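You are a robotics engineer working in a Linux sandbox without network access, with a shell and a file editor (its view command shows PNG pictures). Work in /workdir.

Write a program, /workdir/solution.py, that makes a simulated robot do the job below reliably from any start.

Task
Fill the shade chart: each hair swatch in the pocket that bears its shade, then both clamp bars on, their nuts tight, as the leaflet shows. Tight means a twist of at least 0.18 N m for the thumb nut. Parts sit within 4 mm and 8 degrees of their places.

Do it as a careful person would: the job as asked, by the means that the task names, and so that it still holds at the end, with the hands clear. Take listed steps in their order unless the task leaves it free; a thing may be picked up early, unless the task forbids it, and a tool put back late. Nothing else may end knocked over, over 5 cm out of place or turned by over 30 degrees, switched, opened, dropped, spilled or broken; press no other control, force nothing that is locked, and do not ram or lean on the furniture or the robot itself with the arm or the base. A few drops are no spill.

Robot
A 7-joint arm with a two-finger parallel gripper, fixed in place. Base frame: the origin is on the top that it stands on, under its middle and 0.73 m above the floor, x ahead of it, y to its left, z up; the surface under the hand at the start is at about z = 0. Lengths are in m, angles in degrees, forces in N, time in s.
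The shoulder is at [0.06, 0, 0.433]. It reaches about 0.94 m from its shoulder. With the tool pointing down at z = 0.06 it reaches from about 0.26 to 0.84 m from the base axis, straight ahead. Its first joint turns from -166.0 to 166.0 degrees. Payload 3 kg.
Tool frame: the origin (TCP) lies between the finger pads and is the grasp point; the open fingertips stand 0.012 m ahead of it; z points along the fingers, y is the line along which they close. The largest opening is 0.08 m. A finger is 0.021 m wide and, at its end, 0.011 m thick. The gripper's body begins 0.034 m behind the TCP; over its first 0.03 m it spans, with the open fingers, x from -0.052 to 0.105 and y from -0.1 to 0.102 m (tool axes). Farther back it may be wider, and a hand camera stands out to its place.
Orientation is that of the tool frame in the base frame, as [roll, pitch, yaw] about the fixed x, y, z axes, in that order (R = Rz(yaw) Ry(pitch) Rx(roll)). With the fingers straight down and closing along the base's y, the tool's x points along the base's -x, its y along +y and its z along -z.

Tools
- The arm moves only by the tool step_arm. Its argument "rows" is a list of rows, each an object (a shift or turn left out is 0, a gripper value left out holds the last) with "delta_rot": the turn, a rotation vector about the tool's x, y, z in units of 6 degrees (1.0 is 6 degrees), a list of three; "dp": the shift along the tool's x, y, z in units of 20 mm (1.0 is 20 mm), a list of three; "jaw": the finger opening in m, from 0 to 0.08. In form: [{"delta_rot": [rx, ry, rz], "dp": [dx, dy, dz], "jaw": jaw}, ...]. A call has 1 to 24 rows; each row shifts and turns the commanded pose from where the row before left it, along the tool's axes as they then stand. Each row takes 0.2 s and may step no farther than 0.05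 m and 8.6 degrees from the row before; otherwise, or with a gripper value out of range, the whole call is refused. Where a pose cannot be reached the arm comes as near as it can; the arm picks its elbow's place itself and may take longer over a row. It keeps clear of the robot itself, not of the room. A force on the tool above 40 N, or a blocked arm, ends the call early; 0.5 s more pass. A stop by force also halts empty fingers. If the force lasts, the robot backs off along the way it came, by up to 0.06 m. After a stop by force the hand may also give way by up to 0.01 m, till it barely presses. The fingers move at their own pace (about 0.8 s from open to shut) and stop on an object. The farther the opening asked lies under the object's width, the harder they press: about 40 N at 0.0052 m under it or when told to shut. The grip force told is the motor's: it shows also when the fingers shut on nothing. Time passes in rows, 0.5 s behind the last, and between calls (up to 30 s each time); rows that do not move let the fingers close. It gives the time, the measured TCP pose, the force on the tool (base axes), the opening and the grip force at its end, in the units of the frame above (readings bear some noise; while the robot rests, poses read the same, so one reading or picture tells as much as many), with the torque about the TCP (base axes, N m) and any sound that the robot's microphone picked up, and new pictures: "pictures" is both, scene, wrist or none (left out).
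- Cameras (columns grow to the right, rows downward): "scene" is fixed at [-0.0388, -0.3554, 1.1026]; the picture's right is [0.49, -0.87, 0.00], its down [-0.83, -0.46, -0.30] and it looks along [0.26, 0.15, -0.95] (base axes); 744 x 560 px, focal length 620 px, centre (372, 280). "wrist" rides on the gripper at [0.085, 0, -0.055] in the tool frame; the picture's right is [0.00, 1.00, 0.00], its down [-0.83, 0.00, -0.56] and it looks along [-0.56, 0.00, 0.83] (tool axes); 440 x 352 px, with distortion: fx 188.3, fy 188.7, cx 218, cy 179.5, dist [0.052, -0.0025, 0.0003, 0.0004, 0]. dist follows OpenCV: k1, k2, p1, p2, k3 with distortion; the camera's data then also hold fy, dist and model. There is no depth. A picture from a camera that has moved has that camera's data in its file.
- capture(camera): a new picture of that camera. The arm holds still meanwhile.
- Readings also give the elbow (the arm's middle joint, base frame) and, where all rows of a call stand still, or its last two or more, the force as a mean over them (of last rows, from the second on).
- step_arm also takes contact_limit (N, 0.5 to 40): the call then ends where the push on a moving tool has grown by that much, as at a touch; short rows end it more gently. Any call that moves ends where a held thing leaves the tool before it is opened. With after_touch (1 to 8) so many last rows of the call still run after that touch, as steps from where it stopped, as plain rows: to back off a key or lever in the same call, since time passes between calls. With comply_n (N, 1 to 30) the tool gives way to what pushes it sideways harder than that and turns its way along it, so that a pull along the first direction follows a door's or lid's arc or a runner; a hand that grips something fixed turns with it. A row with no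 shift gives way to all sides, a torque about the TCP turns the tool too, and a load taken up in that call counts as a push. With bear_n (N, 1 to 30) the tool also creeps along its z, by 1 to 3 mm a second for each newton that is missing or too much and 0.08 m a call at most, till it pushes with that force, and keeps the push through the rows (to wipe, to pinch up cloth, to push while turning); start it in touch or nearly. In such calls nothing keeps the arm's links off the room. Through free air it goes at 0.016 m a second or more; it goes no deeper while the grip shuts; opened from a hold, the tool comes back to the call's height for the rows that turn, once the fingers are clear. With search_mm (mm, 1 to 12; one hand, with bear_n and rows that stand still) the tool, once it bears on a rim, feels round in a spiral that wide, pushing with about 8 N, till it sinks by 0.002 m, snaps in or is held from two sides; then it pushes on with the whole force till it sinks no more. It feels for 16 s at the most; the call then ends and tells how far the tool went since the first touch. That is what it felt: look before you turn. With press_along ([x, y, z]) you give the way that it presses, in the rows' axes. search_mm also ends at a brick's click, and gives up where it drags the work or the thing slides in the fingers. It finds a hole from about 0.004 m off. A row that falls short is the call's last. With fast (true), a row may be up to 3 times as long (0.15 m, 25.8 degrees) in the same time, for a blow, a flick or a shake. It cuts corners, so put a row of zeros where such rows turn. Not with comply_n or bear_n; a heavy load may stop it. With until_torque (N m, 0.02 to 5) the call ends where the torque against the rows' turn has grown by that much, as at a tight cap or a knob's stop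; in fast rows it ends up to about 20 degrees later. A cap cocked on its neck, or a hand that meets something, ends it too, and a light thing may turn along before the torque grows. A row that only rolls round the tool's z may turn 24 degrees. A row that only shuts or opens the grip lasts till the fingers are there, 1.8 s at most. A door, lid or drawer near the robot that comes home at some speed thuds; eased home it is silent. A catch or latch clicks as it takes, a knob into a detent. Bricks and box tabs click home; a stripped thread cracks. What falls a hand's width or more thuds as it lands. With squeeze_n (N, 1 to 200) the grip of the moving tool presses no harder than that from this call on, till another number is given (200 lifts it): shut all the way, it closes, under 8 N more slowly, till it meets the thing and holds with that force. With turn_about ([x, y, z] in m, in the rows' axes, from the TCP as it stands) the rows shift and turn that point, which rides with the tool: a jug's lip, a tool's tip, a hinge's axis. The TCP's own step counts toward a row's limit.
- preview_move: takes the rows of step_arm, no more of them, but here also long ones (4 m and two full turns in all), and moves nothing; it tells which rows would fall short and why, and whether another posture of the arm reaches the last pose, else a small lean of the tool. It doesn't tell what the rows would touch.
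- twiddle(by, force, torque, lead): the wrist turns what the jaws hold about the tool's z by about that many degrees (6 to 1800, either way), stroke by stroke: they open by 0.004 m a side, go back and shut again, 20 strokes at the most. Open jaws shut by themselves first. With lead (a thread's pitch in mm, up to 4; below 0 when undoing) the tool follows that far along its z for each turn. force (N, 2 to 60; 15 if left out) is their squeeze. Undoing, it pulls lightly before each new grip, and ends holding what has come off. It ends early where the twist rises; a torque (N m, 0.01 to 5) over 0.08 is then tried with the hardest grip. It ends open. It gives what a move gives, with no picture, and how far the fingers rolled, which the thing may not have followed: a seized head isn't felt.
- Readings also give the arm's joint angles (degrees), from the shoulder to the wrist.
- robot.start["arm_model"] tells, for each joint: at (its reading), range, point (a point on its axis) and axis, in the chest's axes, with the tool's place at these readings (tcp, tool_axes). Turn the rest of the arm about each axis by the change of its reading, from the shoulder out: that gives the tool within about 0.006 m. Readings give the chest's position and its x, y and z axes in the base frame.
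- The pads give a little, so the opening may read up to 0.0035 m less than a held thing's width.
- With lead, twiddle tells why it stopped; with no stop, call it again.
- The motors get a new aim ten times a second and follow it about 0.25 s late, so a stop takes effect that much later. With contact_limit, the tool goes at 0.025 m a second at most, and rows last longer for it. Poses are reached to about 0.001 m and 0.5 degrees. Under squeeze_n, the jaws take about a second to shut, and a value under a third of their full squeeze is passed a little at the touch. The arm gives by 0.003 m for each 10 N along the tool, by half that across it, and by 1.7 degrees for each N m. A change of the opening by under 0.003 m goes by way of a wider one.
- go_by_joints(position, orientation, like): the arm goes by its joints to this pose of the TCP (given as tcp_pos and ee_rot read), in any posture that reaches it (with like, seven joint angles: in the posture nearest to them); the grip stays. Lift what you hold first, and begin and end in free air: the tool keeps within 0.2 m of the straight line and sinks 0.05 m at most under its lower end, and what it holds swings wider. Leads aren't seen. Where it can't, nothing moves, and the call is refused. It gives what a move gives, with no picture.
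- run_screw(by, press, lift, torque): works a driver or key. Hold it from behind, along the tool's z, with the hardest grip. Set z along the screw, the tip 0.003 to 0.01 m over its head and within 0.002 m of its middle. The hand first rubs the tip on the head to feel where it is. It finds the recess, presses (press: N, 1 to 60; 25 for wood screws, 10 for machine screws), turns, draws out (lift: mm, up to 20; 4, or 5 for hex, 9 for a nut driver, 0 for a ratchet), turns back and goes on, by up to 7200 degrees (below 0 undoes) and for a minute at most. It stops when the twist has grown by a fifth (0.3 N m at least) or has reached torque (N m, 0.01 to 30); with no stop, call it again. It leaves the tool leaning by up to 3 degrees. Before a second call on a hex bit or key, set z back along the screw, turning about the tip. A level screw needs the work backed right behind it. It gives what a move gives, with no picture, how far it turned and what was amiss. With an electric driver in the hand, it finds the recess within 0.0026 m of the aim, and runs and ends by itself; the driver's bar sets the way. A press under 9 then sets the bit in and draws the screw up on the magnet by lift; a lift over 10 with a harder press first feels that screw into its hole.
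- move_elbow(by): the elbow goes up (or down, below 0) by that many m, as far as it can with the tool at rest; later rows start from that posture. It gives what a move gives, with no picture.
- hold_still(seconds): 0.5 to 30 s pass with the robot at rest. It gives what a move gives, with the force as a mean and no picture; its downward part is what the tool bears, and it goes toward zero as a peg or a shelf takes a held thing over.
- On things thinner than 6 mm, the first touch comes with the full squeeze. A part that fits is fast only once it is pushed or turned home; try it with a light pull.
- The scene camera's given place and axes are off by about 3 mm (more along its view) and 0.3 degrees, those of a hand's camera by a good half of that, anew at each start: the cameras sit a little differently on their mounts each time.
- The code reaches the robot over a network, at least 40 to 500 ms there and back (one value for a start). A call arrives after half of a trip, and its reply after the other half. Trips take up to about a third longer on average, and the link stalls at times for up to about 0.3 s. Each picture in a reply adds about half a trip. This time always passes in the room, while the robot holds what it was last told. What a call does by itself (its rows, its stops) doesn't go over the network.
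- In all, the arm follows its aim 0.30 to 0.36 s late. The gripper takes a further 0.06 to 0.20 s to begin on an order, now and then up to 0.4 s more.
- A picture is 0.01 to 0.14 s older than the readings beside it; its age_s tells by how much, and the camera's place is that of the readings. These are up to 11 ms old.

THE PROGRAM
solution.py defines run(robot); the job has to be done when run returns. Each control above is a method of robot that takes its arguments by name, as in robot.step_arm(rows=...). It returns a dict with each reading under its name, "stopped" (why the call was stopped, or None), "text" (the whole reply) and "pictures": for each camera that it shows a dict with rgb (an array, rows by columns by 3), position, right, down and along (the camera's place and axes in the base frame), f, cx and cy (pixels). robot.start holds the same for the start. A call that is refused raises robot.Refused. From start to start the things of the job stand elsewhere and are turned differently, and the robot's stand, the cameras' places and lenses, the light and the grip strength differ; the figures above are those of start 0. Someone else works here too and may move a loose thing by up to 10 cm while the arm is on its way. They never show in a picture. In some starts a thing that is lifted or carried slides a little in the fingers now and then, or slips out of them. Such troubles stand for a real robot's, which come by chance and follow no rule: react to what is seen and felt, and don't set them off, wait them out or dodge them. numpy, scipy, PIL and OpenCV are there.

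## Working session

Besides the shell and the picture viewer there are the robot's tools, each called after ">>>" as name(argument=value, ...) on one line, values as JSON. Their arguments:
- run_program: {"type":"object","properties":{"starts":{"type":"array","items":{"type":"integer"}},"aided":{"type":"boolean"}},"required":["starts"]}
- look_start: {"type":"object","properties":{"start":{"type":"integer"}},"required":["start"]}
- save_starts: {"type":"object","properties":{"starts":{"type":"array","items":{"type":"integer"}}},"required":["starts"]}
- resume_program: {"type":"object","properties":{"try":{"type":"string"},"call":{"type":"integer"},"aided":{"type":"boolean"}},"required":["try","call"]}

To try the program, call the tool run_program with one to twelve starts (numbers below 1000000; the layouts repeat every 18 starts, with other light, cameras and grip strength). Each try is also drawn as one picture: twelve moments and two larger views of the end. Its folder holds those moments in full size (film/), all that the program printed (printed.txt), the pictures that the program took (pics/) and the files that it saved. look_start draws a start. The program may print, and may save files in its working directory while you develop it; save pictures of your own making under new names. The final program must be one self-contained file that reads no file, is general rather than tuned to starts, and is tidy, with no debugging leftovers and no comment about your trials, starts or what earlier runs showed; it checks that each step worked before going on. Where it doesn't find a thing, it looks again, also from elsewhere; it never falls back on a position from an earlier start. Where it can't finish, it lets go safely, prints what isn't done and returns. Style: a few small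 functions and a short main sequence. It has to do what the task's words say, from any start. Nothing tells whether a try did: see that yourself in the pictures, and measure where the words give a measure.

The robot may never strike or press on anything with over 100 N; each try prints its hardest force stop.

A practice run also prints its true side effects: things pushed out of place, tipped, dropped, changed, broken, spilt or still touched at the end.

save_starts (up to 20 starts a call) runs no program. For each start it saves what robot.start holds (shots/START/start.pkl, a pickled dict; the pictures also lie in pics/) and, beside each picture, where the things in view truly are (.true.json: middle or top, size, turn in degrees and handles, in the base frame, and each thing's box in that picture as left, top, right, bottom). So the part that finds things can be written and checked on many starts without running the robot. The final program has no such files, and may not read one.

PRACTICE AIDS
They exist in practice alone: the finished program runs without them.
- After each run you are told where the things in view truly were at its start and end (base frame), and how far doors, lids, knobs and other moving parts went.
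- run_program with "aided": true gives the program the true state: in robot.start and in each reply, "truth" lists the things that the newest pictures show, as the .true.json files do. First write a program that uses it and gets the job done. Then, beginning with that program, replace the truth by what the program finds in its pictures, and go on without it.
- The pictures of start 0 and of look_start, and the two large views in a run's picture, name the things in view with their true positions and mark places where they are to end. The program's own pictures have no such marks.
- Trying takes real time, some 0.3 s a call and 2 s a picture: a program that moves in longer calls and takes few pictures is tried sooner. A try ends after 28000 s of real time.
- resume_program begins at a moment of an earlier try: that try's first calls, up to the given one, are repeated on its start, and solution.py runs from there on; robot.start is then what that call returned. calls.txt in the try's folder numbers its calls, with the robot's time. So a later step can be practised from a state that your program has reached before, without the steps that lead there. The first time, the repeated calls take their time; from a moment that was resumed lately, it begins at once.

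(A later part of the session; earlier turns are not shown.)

>>> run_program(starts=[18,19,20,21,22,23,24,26,28,34], aided=true)

```text
start 18: the program ran to its end; ended at 481 s after 417 calls; force stops 0; side effects: none; picture: runs/020_start18/film.png
truly, at the start (base frame, m): black hair swatch middle [0.376, 0.142, 0.009], turned -85.0 degrees; brown hair swatch middle [0.427, -0.365, 0.009], turned -110.0 degrees; gold hair swatch middle [0.24, 0.251, 0.009], turned -122.0 degrees; cream hair swatch middle [0.117, -0.306, 0.009], turned -91.0 degrees; grey hair swatch middle [0.285, -0.54, 0.009], turned -79.0 degrees; orange hair swatch middle [0.4, 0.227, 0.009], turned -93.0 degrees; red hair swatch middle [0.064, -0.451, 0.009], turned -108.0 degrees; pink hair swatch middle [0.184, 0.129, 0.009], turned -81.0 degrees; purple hair swatch middle [0.253, -0.359, 0.009], turned -81.0 degrees; blue hair swatch middle [0.437, 0.305, 0.009], turned -97.0 degrees; teal hair swatch middle [0.136, 0.31, 0.009], turned -77.0 degrees; green hair swatch middle [0.2, -0.418, 0.009], turned -119.0 degrees; clamp bar middle [0.35, 0.107, 0.006], turned -3.0 degrees; clamp bar middle [0.279, -0.31, 0.006], turned -10.0 degrees; thumb nut middle [0.5, 0.17, 0.009], turned -96.0 degrees; thumb nut middle [0.353, -0.465, 0.009], turned -70.0 degrees
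truly, at the end (base frame, m): black hair swatch middle [0.354, 0.014, 0.019], turned -101.0 degrees; brown hair swatch middle [0.346, -0.024, 0.019], turned -98.0 degrees; gold hair swatch middle [0.339, -0.061, 0.019], turned -99.0 degrees; cream hair swatch middle [0.326, -0.136, 0.019], turned -100.0 degrees; grey hair swatch middle [0.319, -0.173, 0.019], turned -100.0 degrees; orange hair swatch middle [0.312, -0.21, 0.019], turned -100.0 degrees; red hair swatch middle [0.25, 0.033, 0.019], turned -100.0 degrees; pink hair swatch middle [0.183, 0.13, 0.009], turned -80.0 degrees; purple hair swatch middle [0.253, -0.359, 0.009], turned -81.0 degrees; blue hair swatch middle [0.437, 0.305, 0.009], turned -97.0 degrees; teal hair swatch middle [0.136, 0.31, 0.009], turned -77.0 degrees; green hair swatch middle [0.2, -0.418, 0.009], turned -119.0 degrees; clamp bar middle [0.35, 0.107, 0.006], turned -3.0 degrees; clamp bar middle [0.126, -0.42, 0.006], turned -51.0 degrees; thumb nut middle [0.5, 0.17, 0.009], turned -96.0 degrees; thumb nut middle [0.353, -0.465, 0.009], turned -70.0 degrees
swatch 8: there is no room to get there
swatch 9: there is no room to get there
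swatch 10: there is no room to get there
swatch 11: there is no room to get there
swatch 12: there is no room to get there
swatch 8: there is no room to get there
swatch 9: there is no room to get there
swatch 10: there is no room to get there
swatch 11: there is no room to get there
swatch 12: there is no room to get there
swatch 8: there is no room to get there
swatch 9: there is no room to get there
swatch 10: there is no room to get there
swatch 11: there is no room to get there
swatch 12: there is no room to get there
swatch 8: there is no room to get there
swatch 9: there is no room to get there
swatch 10: there is no room to get there
swatch 11: there is no room to get there
swatch 12: there is no room to get there
swatch 8: there is no room to get there
swatch 9: there is no room to get there
swatch 10: there is no room to get there
swatch 11: there is no room to get there
swatch 12: there is no room to get there
swatch 8: there is no room to get there
swatch 9: there is no room to get there
Not done, because swatch 10 could not be fitted. Not fitted: swatch 8, swatch 9, swatch 10, swatch 11, swatch 12, far bar, near bar, far nut, near nut. Nuts not tight: 2.

start 19: the program ran to its end; ended at 1273 s after 531 calls; force stops 2, the hardest at 40 N; side effects: none; picture: runs/020_start19/film.png
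truly, at the start (base frame, m): black hair swatch middle [0.364, 0.127, 0.009], turned -112.0 degrees; brown hair swatch middle [0.339, -0.362, 0.009], turned -85.0 degrees; gold hair swatch middle [0.185, 0.27, 0.009], turned -109.0 degrees; cream hair swatch middle [0.233, -0.333, 0.009], turned -123.0 degrees; grey hair swatch middle [0.332, -0.536, 0.009], turned -101.0 degrees; orange hair swatch middle [0.4, 0.227, 0.009], turned -93.0 degrees; pink hair swatch middle [0.243, 0.14, 0.009], turned -105.0 degrees; purple hair swatch middle [0.375, -0.464, 0.009], turned -111.0 degrees; blue hair swatch middle [0.528, 0.26, 0.009], turned -109.0 degrees; teal hair swatch middle [0.341, 0.34, 0.009], turned -120.0 degrees; green hair swatch middle [0.211, -0.46, 0.009], turned -64.0 degrees; clamp bar middle [0.356, 0.102, 0.006], turned -8.0 degrees; clamp bar middle [0.279, -0.31, 0.006], turned -10.0 degrees; thumb nut middle [0.479, 0.176, 0.009], turned -74.0 degrees; thumb nut middle [0.446, -0.427, 0.009], turned -112.0 degrees
truly, at the end (base frame, m): black hair swatch middle [0.354, 0.016, 0.019], turned -103.0 degrees; brown hair swatch middle [0.346, -0.023, 0.019], turned -101.0 degrees; gold hair swatch middle [0.339, -0.061, 0.019], turned -99.0 degrees; cream hair swatch middle [0.326, -0.135, 0.019], turned -100.0 degrees; grey hair swatch middle [0.319, -0.173, 0.019], turned -99.0 degrees; orange hair swatch middle [0.312, -0.21, 0.019], turned -99.0 degrees; red hair swatch middle [0.25, 0.033, 0.019], turned -101.0 degrees; pink hair swatch middle [0.243, -0.004, 0.019], turned -100.0 degrees; purple hair swatch middle [0.236, -0.043, 0.019], turned -98.0 degrees; clamp bar middle [0.36, -0.102, 0.035], turned 80.0 degrees; clamp bar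 middle [0.256, -0.084, 0.035], turned -100.0 degrees; thumb nut middle [0.36, -0.103, 0.05], turned 172.0 degrees; thumb nut middle [0.257, -0.084, 0.05], turned -77.0 degrees; leaflet middle [0.593, -0.145, 0.133], turned -100.0 degrees
swatch 1: it has shifted between the fingers
swatch 9: the fingers closed to 0 mm
near bar: it has slipped out of the fingers
The chart is filled, both bars are on and both nuts are tight.

start 20: the program ran to its end; ended at 2163 s after 1036 calls; force stops 0; side effects: none; picture: runs/020_start20/film.png
truly, at the start (base frame, m): black hair swatch middle [0.403, 0.076, 0.009], turned -104.0 degrees; brown hair swatch middle [0.321, -0.286, 0.009], turned -116.0 degrees; gold hair swatch middle [0.298, 0.25, 0.009], turned -102.0 degrees; cream hair swatch middle [0.116, -0.363, 0.009], turned -97.0 degrees; grey hair swatch middle [0.352, -0.5, 0.009], turned -79.0 degrees; orange hair swatch middle [0.395, 0.203, 0.009], turned -97.0 degrees; red hair swatch middle [0.141, -0.465, 0.009], turned -106.0 degrees; pink hair swatch middle [0.304, 0.184, 0.009], turned -136.0 degrees; purple hair swatch middle [0.265, -0.361, 0.009], turned -126.0 degrees; blue hair swatch middle [0.504, 0.302, 0.009], turned -85.0 degrees; teal hair swatch middle [0.16, 0.256, 0.009], turned -110.0 degrees; green hair swatch middle [0.177, -0.414, 0.009], turned -92.0 degrees; clamp bar middle [0.358, 0.119, 0.006], turned -10.0 degrees; clamp bar middle [0.279, -0.31, 0.006], turned -10.0 degrees; thumb nut middle [0.504, 0.186, 0.009], turned -104.0 degrees; thumb nut middle [0.429, -0.444, 0.009], turned -102.0 degrees
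truly, at the end (base frame, m): black hair swatch middle [0.408, 0.069, 0.017], turned 104.0 degrees; brown hair swatch middle [0.347, -0.023, 0.019], turned -100.0 degrees; gold hair swatch middle [0.339, -0.061, 0.019], turned -99.0 degrees; cream hair swatch middle [0.326, -0.136, 0.019], turned -99.0 degrees; grey hair swatch middle [0.319, -0.172, 0.019], turned -100.0 degrees; orange hair swatch middle [0.312, -0.21, 0.019], turned -100.0 degrees; red hair swatch middle [0.141, -0.465, 0.009], turned -106.0 degrees; pink hair swatch middle [0.304, 0.184, 0.009], turned -136.0 degrees; purple hair swatch middle [0.265, -0.361, 0.009], turned -126.0 degrees; blue hair swatch middle [0.504, 0.302, 0.009], turned -85.0 degrees; teal hair swatch middle [0.16, 0.256, 0.009], turned -110.0 degrees; green hair swatch middle [0.177, -0.414, 0.009], turned -92.0 degrees; clamp bar middle [0.358, 0.119, 0.006], turned -10.0 degrees; clamp bar middle [0.279, -0.31, 0.006], turned -10.0 degrees; thumb nut middle [0.504, 0.186, 0.009], turned -104.0 degrees; thumb nut middle [0.429, -0.444, 0.009], turned -102.0 degrees
swatch 1: it has slipped out of the fingers
swatch 2: it has slipped out of the fingers
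swatch 1: it is not to be seen
swatch 1: it is not to be seen
swatch 1: there is no room to get there
swatch 1: it is not to be seen
swatch 1: there is no room to get there
swatch 1: it is not to be seen
swatch 1: there is no room to get there
swatch 1: it is not to be seen
swatch 1: there is no room to get there
swatch 1: it is not to be seen
swatch 1: there is no room to get there
swatch 1: it is not to be seen
swatch 1: it is not to be seen
swatch 1: it is not to be seen
swatch 1: there is no room to get there
swatch 1: it is not to be seen
swatch 1: there is no room to get there
swatch 1: it is not to be seen
Not done, because swatch 1 could not be fitted. Not fitted: swatch 1, swatch 7, swatch 8, swatch 9, swatch 10, swatch 11, swatch 12, far bar, near bar, far nut, near nut. Nuts not tight: 2.

start 21: the program ran to its end; ended at 1097 s after 502 calls; force stops 0; side effects: none; picture: runs/020_start21/film.png
truly, at the start (base frame, m): black hair swatch middle [0.452, 0.093, 0.009], turned -98.0 degrees; brown hair swatch middle [0.386, -0.397, 0.009], turned -84.0 degrees; cream hair swatch middle [0.088, -0.269, 0.009], turned -70.0 degrees; grey hair swatch middle [0.253, -0.521, 0.009], turned -65.0 degrees; orange hair swatch middle [0.47, 0.225, 0.009], turned -109.0 degrees; red hair swatch middle [0.086, -0.425, 0.009], turned -87.0 degrees; purple hair swatch middle [0.194, -0.33, 0.009], turned -137.0 degrees; blue hair swatch middle [0.431, 0.333, 0.009], turned -87.0 degrees; green hair swatch middle [0.189, -0.42, 0.009], turned -98.0 degrees; clamp bar middle [0.263, 0.125, 0.006], turned -1.0 degrees; clamp bar middle [0.279, -0.31, 0.006], turned -10.0 degrees; thumb nut middle [0.495, 0.147, 0.009], turned -71.0 degrees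; thumb nut middle [0.483, -0.413, 0.009], turned -112.0 degrees; leaflet middle [0.593, -0.145, 0.133], turned -100.0 degrees
truly, at the end (base frame, m): black hair swatch middle [0.353, 0.014, 0.019], turned -101.0 degrees; brown hair swatch middle [0.346, -0.023, 0.019], turned -100.0 degrees; gold hair swatch middle [0.339, -0.061, 0.019], turned -98.0 degrees; cream hair swatch middle [0.326, -0.134, 0.019], turned -103.0 degrees; grey hair swatch middle [0.319, -0.173, 0.019], turned -98.0 degrees; orange hair swatch middle [0.312, -0.211, 0.019], turned -99.0 degrees; red hair swatch middle [0.25, 0.033, 0.019], turned -101.0 degrees; pink hair swatch middle [0.243, -0.005, 0.019], turned -99.0 degrees; purple hair swatch middle [0.237, -0.042, 0.019], turned -100.0 degrees; blue hair swatch middle [0.223, -0.117, 0.019], turned -99.0 degrees; teal hair swatch middle [0.216, -0.155, 0.019], turned -98.0 degrees; green hair swatch middle [0.209, -0.191, 0.019], turned -100.0 degrees; clamp bar middle [0.256, -0.084, 0.035], turned 80.0 degrees; clamp bar middle [0.36, -0.103, 0.035], turned -100.0 degrees; thumb nut middle [0.36, -0.103, 0.05], turned 151.0 degrees; thumb nut middle [0.257, -0.084, 0.05], turned -68.0 degrees
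swatch 8: it is not to be seen
swatch 8: it is not to be seen
The chart is filled, both bars are on and both nuts are tight.

start 22: the program ran to its end; ended at 1193 s after 558 calls; force stops 0; side effects: none; picture: runs/020_start22/film.png
truly, at the start (base frame, m): black hair swatch middle [0.432, 0.143, 0.009], turned -117.0 degrees; brown hair swatch middle [0.328, -0.355, 0.009], turned -77.0 degrees; gold hair swatch middle [0.179, 0.251, 0.009], turned -91.0 degrees; cream hair swatch middle [0.128, -0.262, 0.009], turned -83.0 degrees; grey hair swatch middle [0.331, -0.538, 0.009], turned -69.0 degrees; orange hair swatch middle [0.489, 0.168, 0.009], turned -118.0 degrees; red hair swatch middle [0.235, -0.508, 0.009], turned -93.0 degrees; pink hair swatch middle [0.308, 0.148, 0.009], turned -100.0 degrees; purple hair swatch middle [0.286, -0.446, 0.009], turned -101.0 degrees; blue hair swatch middle [0.409, 0.248, 0.009], turned -134.0 degrees; teal hair swatch middle [0.305, 0.342, 0.009], turned -102.0 degrees; green hair swatch middle [0.17, -0.411, 0.009], turned -57.0 degrees; clamp bar middle [0.307, 0.111, 0.006], turned -18.0 degrees; clamp bar middle [0.279, -0.31, 0.006], turned -10.0 degrees; thumb nut middle [0.484, 0.096, 0.009], turned -139.0 degrees; thumb nut middle [0.423, -0.403, 0.009], turned -113.0 degrees
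truly, at the end (base frame, m): black hair swatch middle [0.353, 0.014, 0.019], turned -101.0 degrees; brown hair swatch middle [0.347, -0.022, 0.019], turned -102.0 degrees; gold hair swatch middle [0.34, -0.059, 0.019], turned -103.0 degrees; cream hair swatch middle [0.326, -0.135, 0.019], turned -102.0 degrees; grey hair swatch middle [0.319, -0.173, 0.019], turned -99.0 degrees; orange hair swatch middle [0.313, -0.21, 0.019], turned -100.0 degrees; red hair swatch middle [0.25, 0.033, 0.019], turned -99.0 degrees; pink hair swatch middle [0.243, -0.005, 0.019], turned -99.0 degrees; purple hair swatch middle [0.236, -0.041, 0.019], turned -100.0 degrees; blue hair swatch middle [0.223, -0.117, 0.019], turned -99.0 degrees; teal hair swatch middle [0.215, -0.154, 0.019], turned -99.0 degrees; green hair swatch middle [0.209, -0.191, 0.019], turned -102.0 degrees; clamp bar middle [0.36, -0.103, 0.035], turned -100.0 degrees; clamp bar middle [0.257, -0.084, 0.035], turned -100.0 degrees; thumb nut middle [0.36, -0.103, 0.05], turned 56.0 degrees; thumb nut middle [0.257, -0.084, 0.05], turned -56.0 degrees
swatch 6: it has slipped out of the fingers
swatch 6: it has slipped out of the fingers
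swatch 9: it has slipped out of the fingers
The chart is filled, both bars are on and both nuts are tight.

start 23: the program ran to its end; ended at 1019 s after 488 calls; force stops 0; side effects: none; picture: runs/020_start23/film.png
truly, at the start (base frame, m): black hair swatch middle [0.43, 0.132, 0.009], turned -114.0 degrees; brown hair swatch middle [0.326, -0.375, 0.009], turned -104.0 degrees; gold hair swatch middle [0.252, 0.259, 0.009], turned -110.0 degrees; cream hair swatch middle [0.158, -0.325, 0.009], turned -91.0 degrees; grey hair swatch middle [0.282, -0.512, 0.009], turned -128.0 degrees; orange hair swatch middle [0.391, 0.228, 0.009], turned -99.0 degrees; red hair swatch middle [0.049, -0.448, 0.009], turned -90.0 degrees; pink hair swatch middle [0.306, 0.159, 0.009], turned -114.0 degrees; purple hair swatch middle [0.377, -0.468, 0.009], turned -122.0 degrees; blue hair swatch middle [0.481, 0.255, 0.009], turned -102.0 degrees; teal hair swatch middle [0.187, 0.332, 0.009], turned -88.0 degrees; green hair swatch middle [0.191, -0.432, 0.009], turned -111.0 degrees; clamp bar middle [0.358, 0.119, 0.006], turned -10.0 degrees; clamp bar middle [0.279, -0.31, 0.006], turned -10.0 degrees; thumb nut middle [0.534, 0.142, 0.009], turned -100.0 degrees; thumb nut middle [0.438, -0.435, 0.009], turned -112.0 degrees
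truly, at the end (base frame, m): black hair swatch middle [0.353, 0.014, 0.019], turned -99.0 degrees; brown hair swatch middle [0.346, -0.024, 0.019], turned -98.0 degrees; gold hair swatch middle [0.339, -0.061, 0.019], turned -100.0 degrees; cream hair swatch middle [0.326, -0.136, 0.019], turned -98.0 degrees; grey hair swatch middle [0.319, -0.173, 0.019], turned -100.0 degrees; orange hair swatch middle [0.312, -0.21, 0.019], turned -100.0 degrees; red hair swatch middle [0.25, 0.033, 0.019], turned -100.0 degrees; pink hair swatch middle [0.243, -0.004, 0.019], turned -100.0 degrees; purple hair swatch middle [0.236, -0.042, 0.019], turned -101.0 degrees; blue hair swatch middle [0.223, -0.117, 0.019], turned -100.0 degrees; teal hair swatch middle [0.216, -0.153, 0.019], turned -101.0 degrees; green hair swatch middle [0.209, -0.191, 0.019], turned -99.0 degrees; clamp bar middle [0.256, -0.084, 0.035], turned -100.0 degrees; clamp bar middle [0.36, -0.104, 0.035], turned -100.0 degrees; thumb nut middle [0.36, -0.103, 0.05], turned 152.0 degrees; thumb nut middle [0.257, -0.084, 0.05], turned -38.0 degrees
swatch 2: the fingers closed to 0 mm
The chart is filled, both bars are on and both nuts are tight.

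start 24: the program ran to its end; ended at 532 s after 282 calls; force stops 0; side effects: sc bar is still touched; picture: runs/020_start24/film.png
truly, at the start (base frame, m): black hair swatch middle [0.48, 0.224, 0.009], turned -125.0 degrees; brown hair swatch middle [0.292, -0.278, 0.009], turned -126.0 degrees; cream hair swatch middle [0.151, -0.249, 0.009], turned -133.0 degrees; grey hair swatch middle [0.407, -0.438, 0.009], turned -102.0 degrees; orange hair swatch middle [0.397, 0.269, 0.009], turned -89.0 degrees; red hair swatch middle [0.2, -0.446, 0.009], turned -133.0 degrees; pink hair swatch middle [0.282, 0.258, 0.009], turned -86.0 degrees; purple hair swatch middle [0.259, -0.394, 0.009], turned -87.0 degrees; blue hair swatch middle [0.486, 0.304, 0.009], turned -117.0 degrees; teal hair swatch middle [0.155, 0.369, 0.009], turned -98.0 degrees; green hair swatch middle [0.034, -0.305, 0.009], turned -57.0 degrees; clamp bar middle [0.349, 0.181, 0.006], turned -2.0 degrees; clamp bar middle [0.28, -0.239, 0.006], turned -10.0 degrees; thumb nut middle [0.554, 0.259, 0.009], turned -77.0 degrees; thumb nut middle [0.371, -0.347, 0.009], turned -67.0 degrees
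truly, at the end (base frame, m): black hair swatch middle [0.353, 0.085, 0.019], turned -101.0 degrees; brown hair swatch middle [0.346, 0.047, 0.019], turned -98.0 degrees; gold hair swatch middle [0.339, 0.01, 0.019], turned -100.0 degrees; cream hair swatch middle [0.326, -0.065, 0.019], turned -99.0 degrees; grey hair swatch middle [0.319, -0.102, 0.019], turned -100.0 degrees; orange hair swatch middle [0.312, -0.14, 0.019], turned -98.0 degrees; red hair swatch middle [0.25, 0.104, 0.019], turned -101.0 degrees; pink hair swatch middle [0.243, 0.066, 0.019], turned -99.0 degrees; purple hair swatch middle [0.236, 0.029, 0.019], turned -99.0 degrees; blue hair swatch middle [0.222, -0.046, 0.019], turned -99.0 degrees; teal hair swatch middle [0.216, -0.083, 0.019], turned -100.0 degrees; green hair swatch middle [0.209, -0.121, 0.019], turned -99.0 degrees; clamp bar middle [0.349, 0.181, 0.006], turned -2.0 degrees; clamp bar middle [0.361, -0.031, 0.035], turned 80.0 degrees; thumb nut middle [0.554, 0.259, 0.009], turned -77.0 degrees; thumb nut middle [0.371, -0.347, 0.009], turned -67.0 degrees
solution.py", line 1124, in insert
    note('felt', (arm.pose[:3, 3] - goal[:3, 3]) @ bench.chart[:3, :3] * 1e3, arm.reply['stopped'][:60])  #DBG
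                                                                              ~~~~~~~~~~~~~~~~~~~~^^^^^
TypeError: 'NoneType' object is not subscriptable

start 26: the program ran to its end; ended at 1078 s after 499 calls; force stops 0; side effects: none; picture: runs/020_start26/film.png
truly, at the start (base frame, m): black hair swatch middle [0.455, 0.203, 0.009], turned -84.0 degrees; brown hair swatch middle [0.3, -0.291, 0.009], turned -119.0 degrees; cream hair swatch middle [0.174, -0.271, 0.009], turned -77.0 degrees; grey hair swatch middle [0.436, -0.424, 0.009], turned -122.0 degrees; orange hair swatch middle [0.376, 0.288, 0.009], turned -87.0 degrees; red hair swatch middle [0.259, -0.46, 0.009], turned -81.0 degrees; pink hair swatch middle [0.258, 0.256, 0.009], turned -126.0 degrees; purple hair swatch middle [0.319, -0.211, 0.009], turned -110.0 degrees; blue hair swatch middle [0.471, 0.382, 0.009], turned -98.0 degrees; teal hair swatch middle [0.273, 0.415, 0.009], turned -106.0 degrees; green hair swatch middle [0.119, -0.347, 0.009], turned -74.0 degrees; clamp bar middle [0.358, 0.19, 0.006], turned -10.0 degrees; clamp bar middle [0.28, -0.239, 0.006], turned -10.0 degrees; thumb nut middle [0.55, 0.238, 0.009], turned -87.0 degrees; thumb nut middle [0.484, -0.348, 0.009], turned -111.0 degrees
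truly, at the end (base frame, m): black hair swatch middle [0.353, 0.085, 0.019], turned -100.0 degrees; brown hair swatch middle [0.346, 0.047, 0.019], turned -101.0 degrees; gold hair swatch middle [0.34, 0.01, 0.019], turned -100.0 degrees; cream hair swatch middle [0.326, -0.065, 0.019], turned -98.0 degrees; grey hair swatch middle [0.319, -0.103, 0.019], turned -98.0 degrees; orange hair swatch middle [0.312, -0.14, 0.019], turned -99.0 degrees; red hair swatch middle [0.25, 0.103, 0.019], turned -99.0 degrees; pink hair swatch middle [0.243, 0.066, 0.019], turned -98.0 degrees; purple hair swatch middle [0.236, 0.029, 0.019], turned -100.0 degrees; blue hair swatch middle [0.222, -0.046, 0.019], turned -100.0 degrees; teal hair swatch middle [0.216, -0.082, 0.019], turned -100.0 degrees; green hair swatch middle [0.209, -0.121, 0.019], turned -100.0 degrees; clamp bar middle [0.36, -0.032, 0.035], turned 80.0 degrees; clamp bar middle [0.256, -0.012, 0.035], turned 80.0 degrees; thumb nut middle [0.36, -0.032, 0.05], turned -167.0 degrees; thumb nut middle [0.257, -0.013, 0.05], turned -58.0 degrees
swatch 1: the fingers met something on the way down
The chart is filled, both bars are on and both nuts are tight.

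start 28: the program ran to its end; ended at 252 s after 285 calls; force stops 0; side effects: none; picture: runs/020_start28/film.png
truly, at the start (base frame, m): black hair swatch middle [0.458, 0.123, 0.009], turned -106.0 degrees; brown hair swatch middle [0.318, -0.363, 0.009], turned -94.0 degrees; gold hair swatch middle [0.207, 0.181, 0.009], turned -103.0 degrees; cream hair swatch middle [0.093, -0.331, 0.009], turned -69.0 degrees; grey hair swatch middle [0.293, -0.517, 0.009], turned -122.0 degrees; orange hair swatch middle [0.478, 0.246, 0.009], turned -92.0 degrees; red hair swatch middle [0.16, -0.484, 0.009], turned -97.0 degrees; pink hair swatch middle [0.311, 0.193, 0.009], turned -121.0 degrees; purple hair swatch middle [0.231, -0.331, 0.009], turned -115.0 degrees; blue hair swatch middle [0.411, 0.289, 0.009], turned -98.0 degrees; green hair swatch middle [0.177, -0.414, 0.009], turned -92.0 degrees; clamp bar middle [0.358, 0.119, 0.006], turned -10.0 degrees; clamp bar middle [0.28, -0.31, 0.006], turned -10.0 degrees; thumb nut middle [0.517, 0.16, 0.009], turned -107.0 degrees; thumb nut middle [0.396, -0.426, 0.009], turned -97.0 degrees; leaflet middle [0.593, -0.145, 0.133], turned -100.0 degrees
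truly, at the end (base frame, m): black hair swatch middle [0.354, 0.015, 0.019], turned -102.0 degrees; brown hair swatch middle [0.347, -0.022, 0.019], turned -102.0 degrees; gold hair swatch middle [0.207, 0.181, 0.009], turned -104.0 degrees; cream hair swatch middle [0.093, -0.331, 0.009], turned -69.0 degrees; grey hair swatch middle [0.293, -0.517, 0.009], turned -122.0 degrees; orange hair swatch middle [0.478, 0.246, 0.009], turned -92.0 degrees; red hair swatch middle [0.16, -0.484, 0.009], turned -97.0 degrees; pink hair swatch middle [0.311, 0.193, 0.009], turned -121.0 degrees; purple hair swatch middle [0.231, -0.331, 0.009], turned -115.0 degrees; blue hair swatch middle [0.411, 0.289, 0.009], turned -98.0 degrees; teal hair swatch middle [0.146, 0.293, 0.009], turned -116.0 degrees; green hair swatch middle [0.177, -0.414, 0.009], turned -92.0 degrees; clamp bar middle [0.358, 0.119, 0.006], turned -10.0 degrees; clamp bar middle [0.28, -0.31, 0.006], turned -10.0 degrees; thumb nut middle [0.517, 0.16, 0.009], turned -107.0 degrees; thumb nut middle [0.396, -0.426, 0.009], turned -97.0 degrees
swatch 3: there is no room to get there
swatch 4: there is no room to get there
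swatch 5: there is no room to get there
swatch 6: there is no room to get there
swatch 3: there is no room to get there
swatch 4: there is no room to get there
swatch 5: there is no room to get there
swatch 6: there is no room to get there
swatch 3: there is no room to get there
swatch 4: there is no room to get there
swatch 5: there is no room to get there
swatch 6: there is no room to get there
swatch 3: there is no room to get there
swatch 4: there is no room to get there
swatch 5: there is no room to get there
swatch 6: there is no room to get there
swatch 3: there is no room to get there
swatch 4: there is no room to get there
swatch 5: there is no room to get there
swatch 6: there is no room to get there
swatch 3: there is no room to get there
swatch 4: there is no room to get there
swatch 5: there is no room to get there
Not done, because swatch 6 could not be fitted. Not fitted: swatch 3, swatch 4, swatch 5, swatch 6, swatch 7, swatch 8, swatch 9, swatch 10, swatch 11, swatch 12, far bar, near bar, far nut, near nut. Nuts not tight: 2.

start 34: the program ran to its end; ended at 1215 s after 560 calls; force stops 0; side effects: none; picture: runs/020_start34/film.png
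truly, at the start (base frame, m): black hair swatch middle [0.237, 0.416, 0.009], turned -49.0 degrees; brown hair swatch middle [0.498, -0.018, 0.009], turned -84.0 degrees; gold hair swatch middle [-0.08, 0.296, 0.009], turned -60.0 degrees; cream hair swatch middle [0.308, -0.164, 0.009], turned -26.0 degrees; grey hair swatch middle [0.608, -0.144, 0.009], turned -33.0 degrees; orange hair swatch middle [0.099, 0.421, 0.009], turned -47.0 degrees; red hair swatch middle [0.429, -0.267, 0.009], turned -82.0 degrees; pink hair swatch middle [0.032, 0.293, 0.009], turned -64.0 degrees; purple hair swatch middle [0.526, -0.106, 0.009], turned -56.0 degrees; blue hair swatch middle [0.093, 0.532, 0.009], turned -66.0 degrees; teal hair swatch middle [-0.026, 0.44, 0.009], turned -27.0 degrees; green hair swatch middle [0.4, -0.197, 0.009], turned -80.0 degrees; clamp bar middle [0.169, 0.337, 0.006], turned 35.0 degrees; clamp bar middle [0.417, -0.021, 0.006], turned 35.0 degrees; thumb nut middle [0.215, 0.487, 0.009], turned -76.0 degrees; thumb nut middle [0.59, -0.022, 0.009], turned -18.0 degrees
truly, at the end (base frame, m): black hair swatch middle [0.24, 0.26, 0.019], turned -55.0 degrees; brown hair swatch middle [0.261, 0.229, 0.019], turned -56.0 degrees; gold hair swatch middle [0.283, 0.198, 0.019], turned -56.0 degrees; cream hair swatch middle [0.326, 0.135, 0.019], turned -55.0 degrees; grey hair swatch middle [0.348, 0.103, 0.019], turned -54.0 degrees; orange hair swatch middle [0.369, 0.073, 0.019], turned -55.0 degrees; pink hair swatch middle [0.175, 0.169, 0.019], turned -55.0 degrees; purple hair swatch middle [0.196, 0.139, 0.019], turned -57.0 degrees; blue hair swatch middle [0.24, 0.075, 0.019], turned -56.0 degrees; teal hair swatch middle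 [0.261, 0.044, 0.019], turned -55.0 degrees; green hair swatch middle [0.282, 0.013, 0.019], turned -56.0 degrees; clamp bar middle [0.327, 0.181, 0.035], turned -55.0 degrees; clamp bar middle [0.24, 0.123, 0.035], turned -55.0 degrees; thumb nut middle [0.327, 0.182, 0.05], turned -170.0 degrees; thumb nut middle [0.241, 0.122, 0.05], turned -8.0 degrees; leaflet middle [0.514, 0.329, 0.133], turned -56.0 degrees
The chart is filled, both bars are on and both nuts are tight.
```

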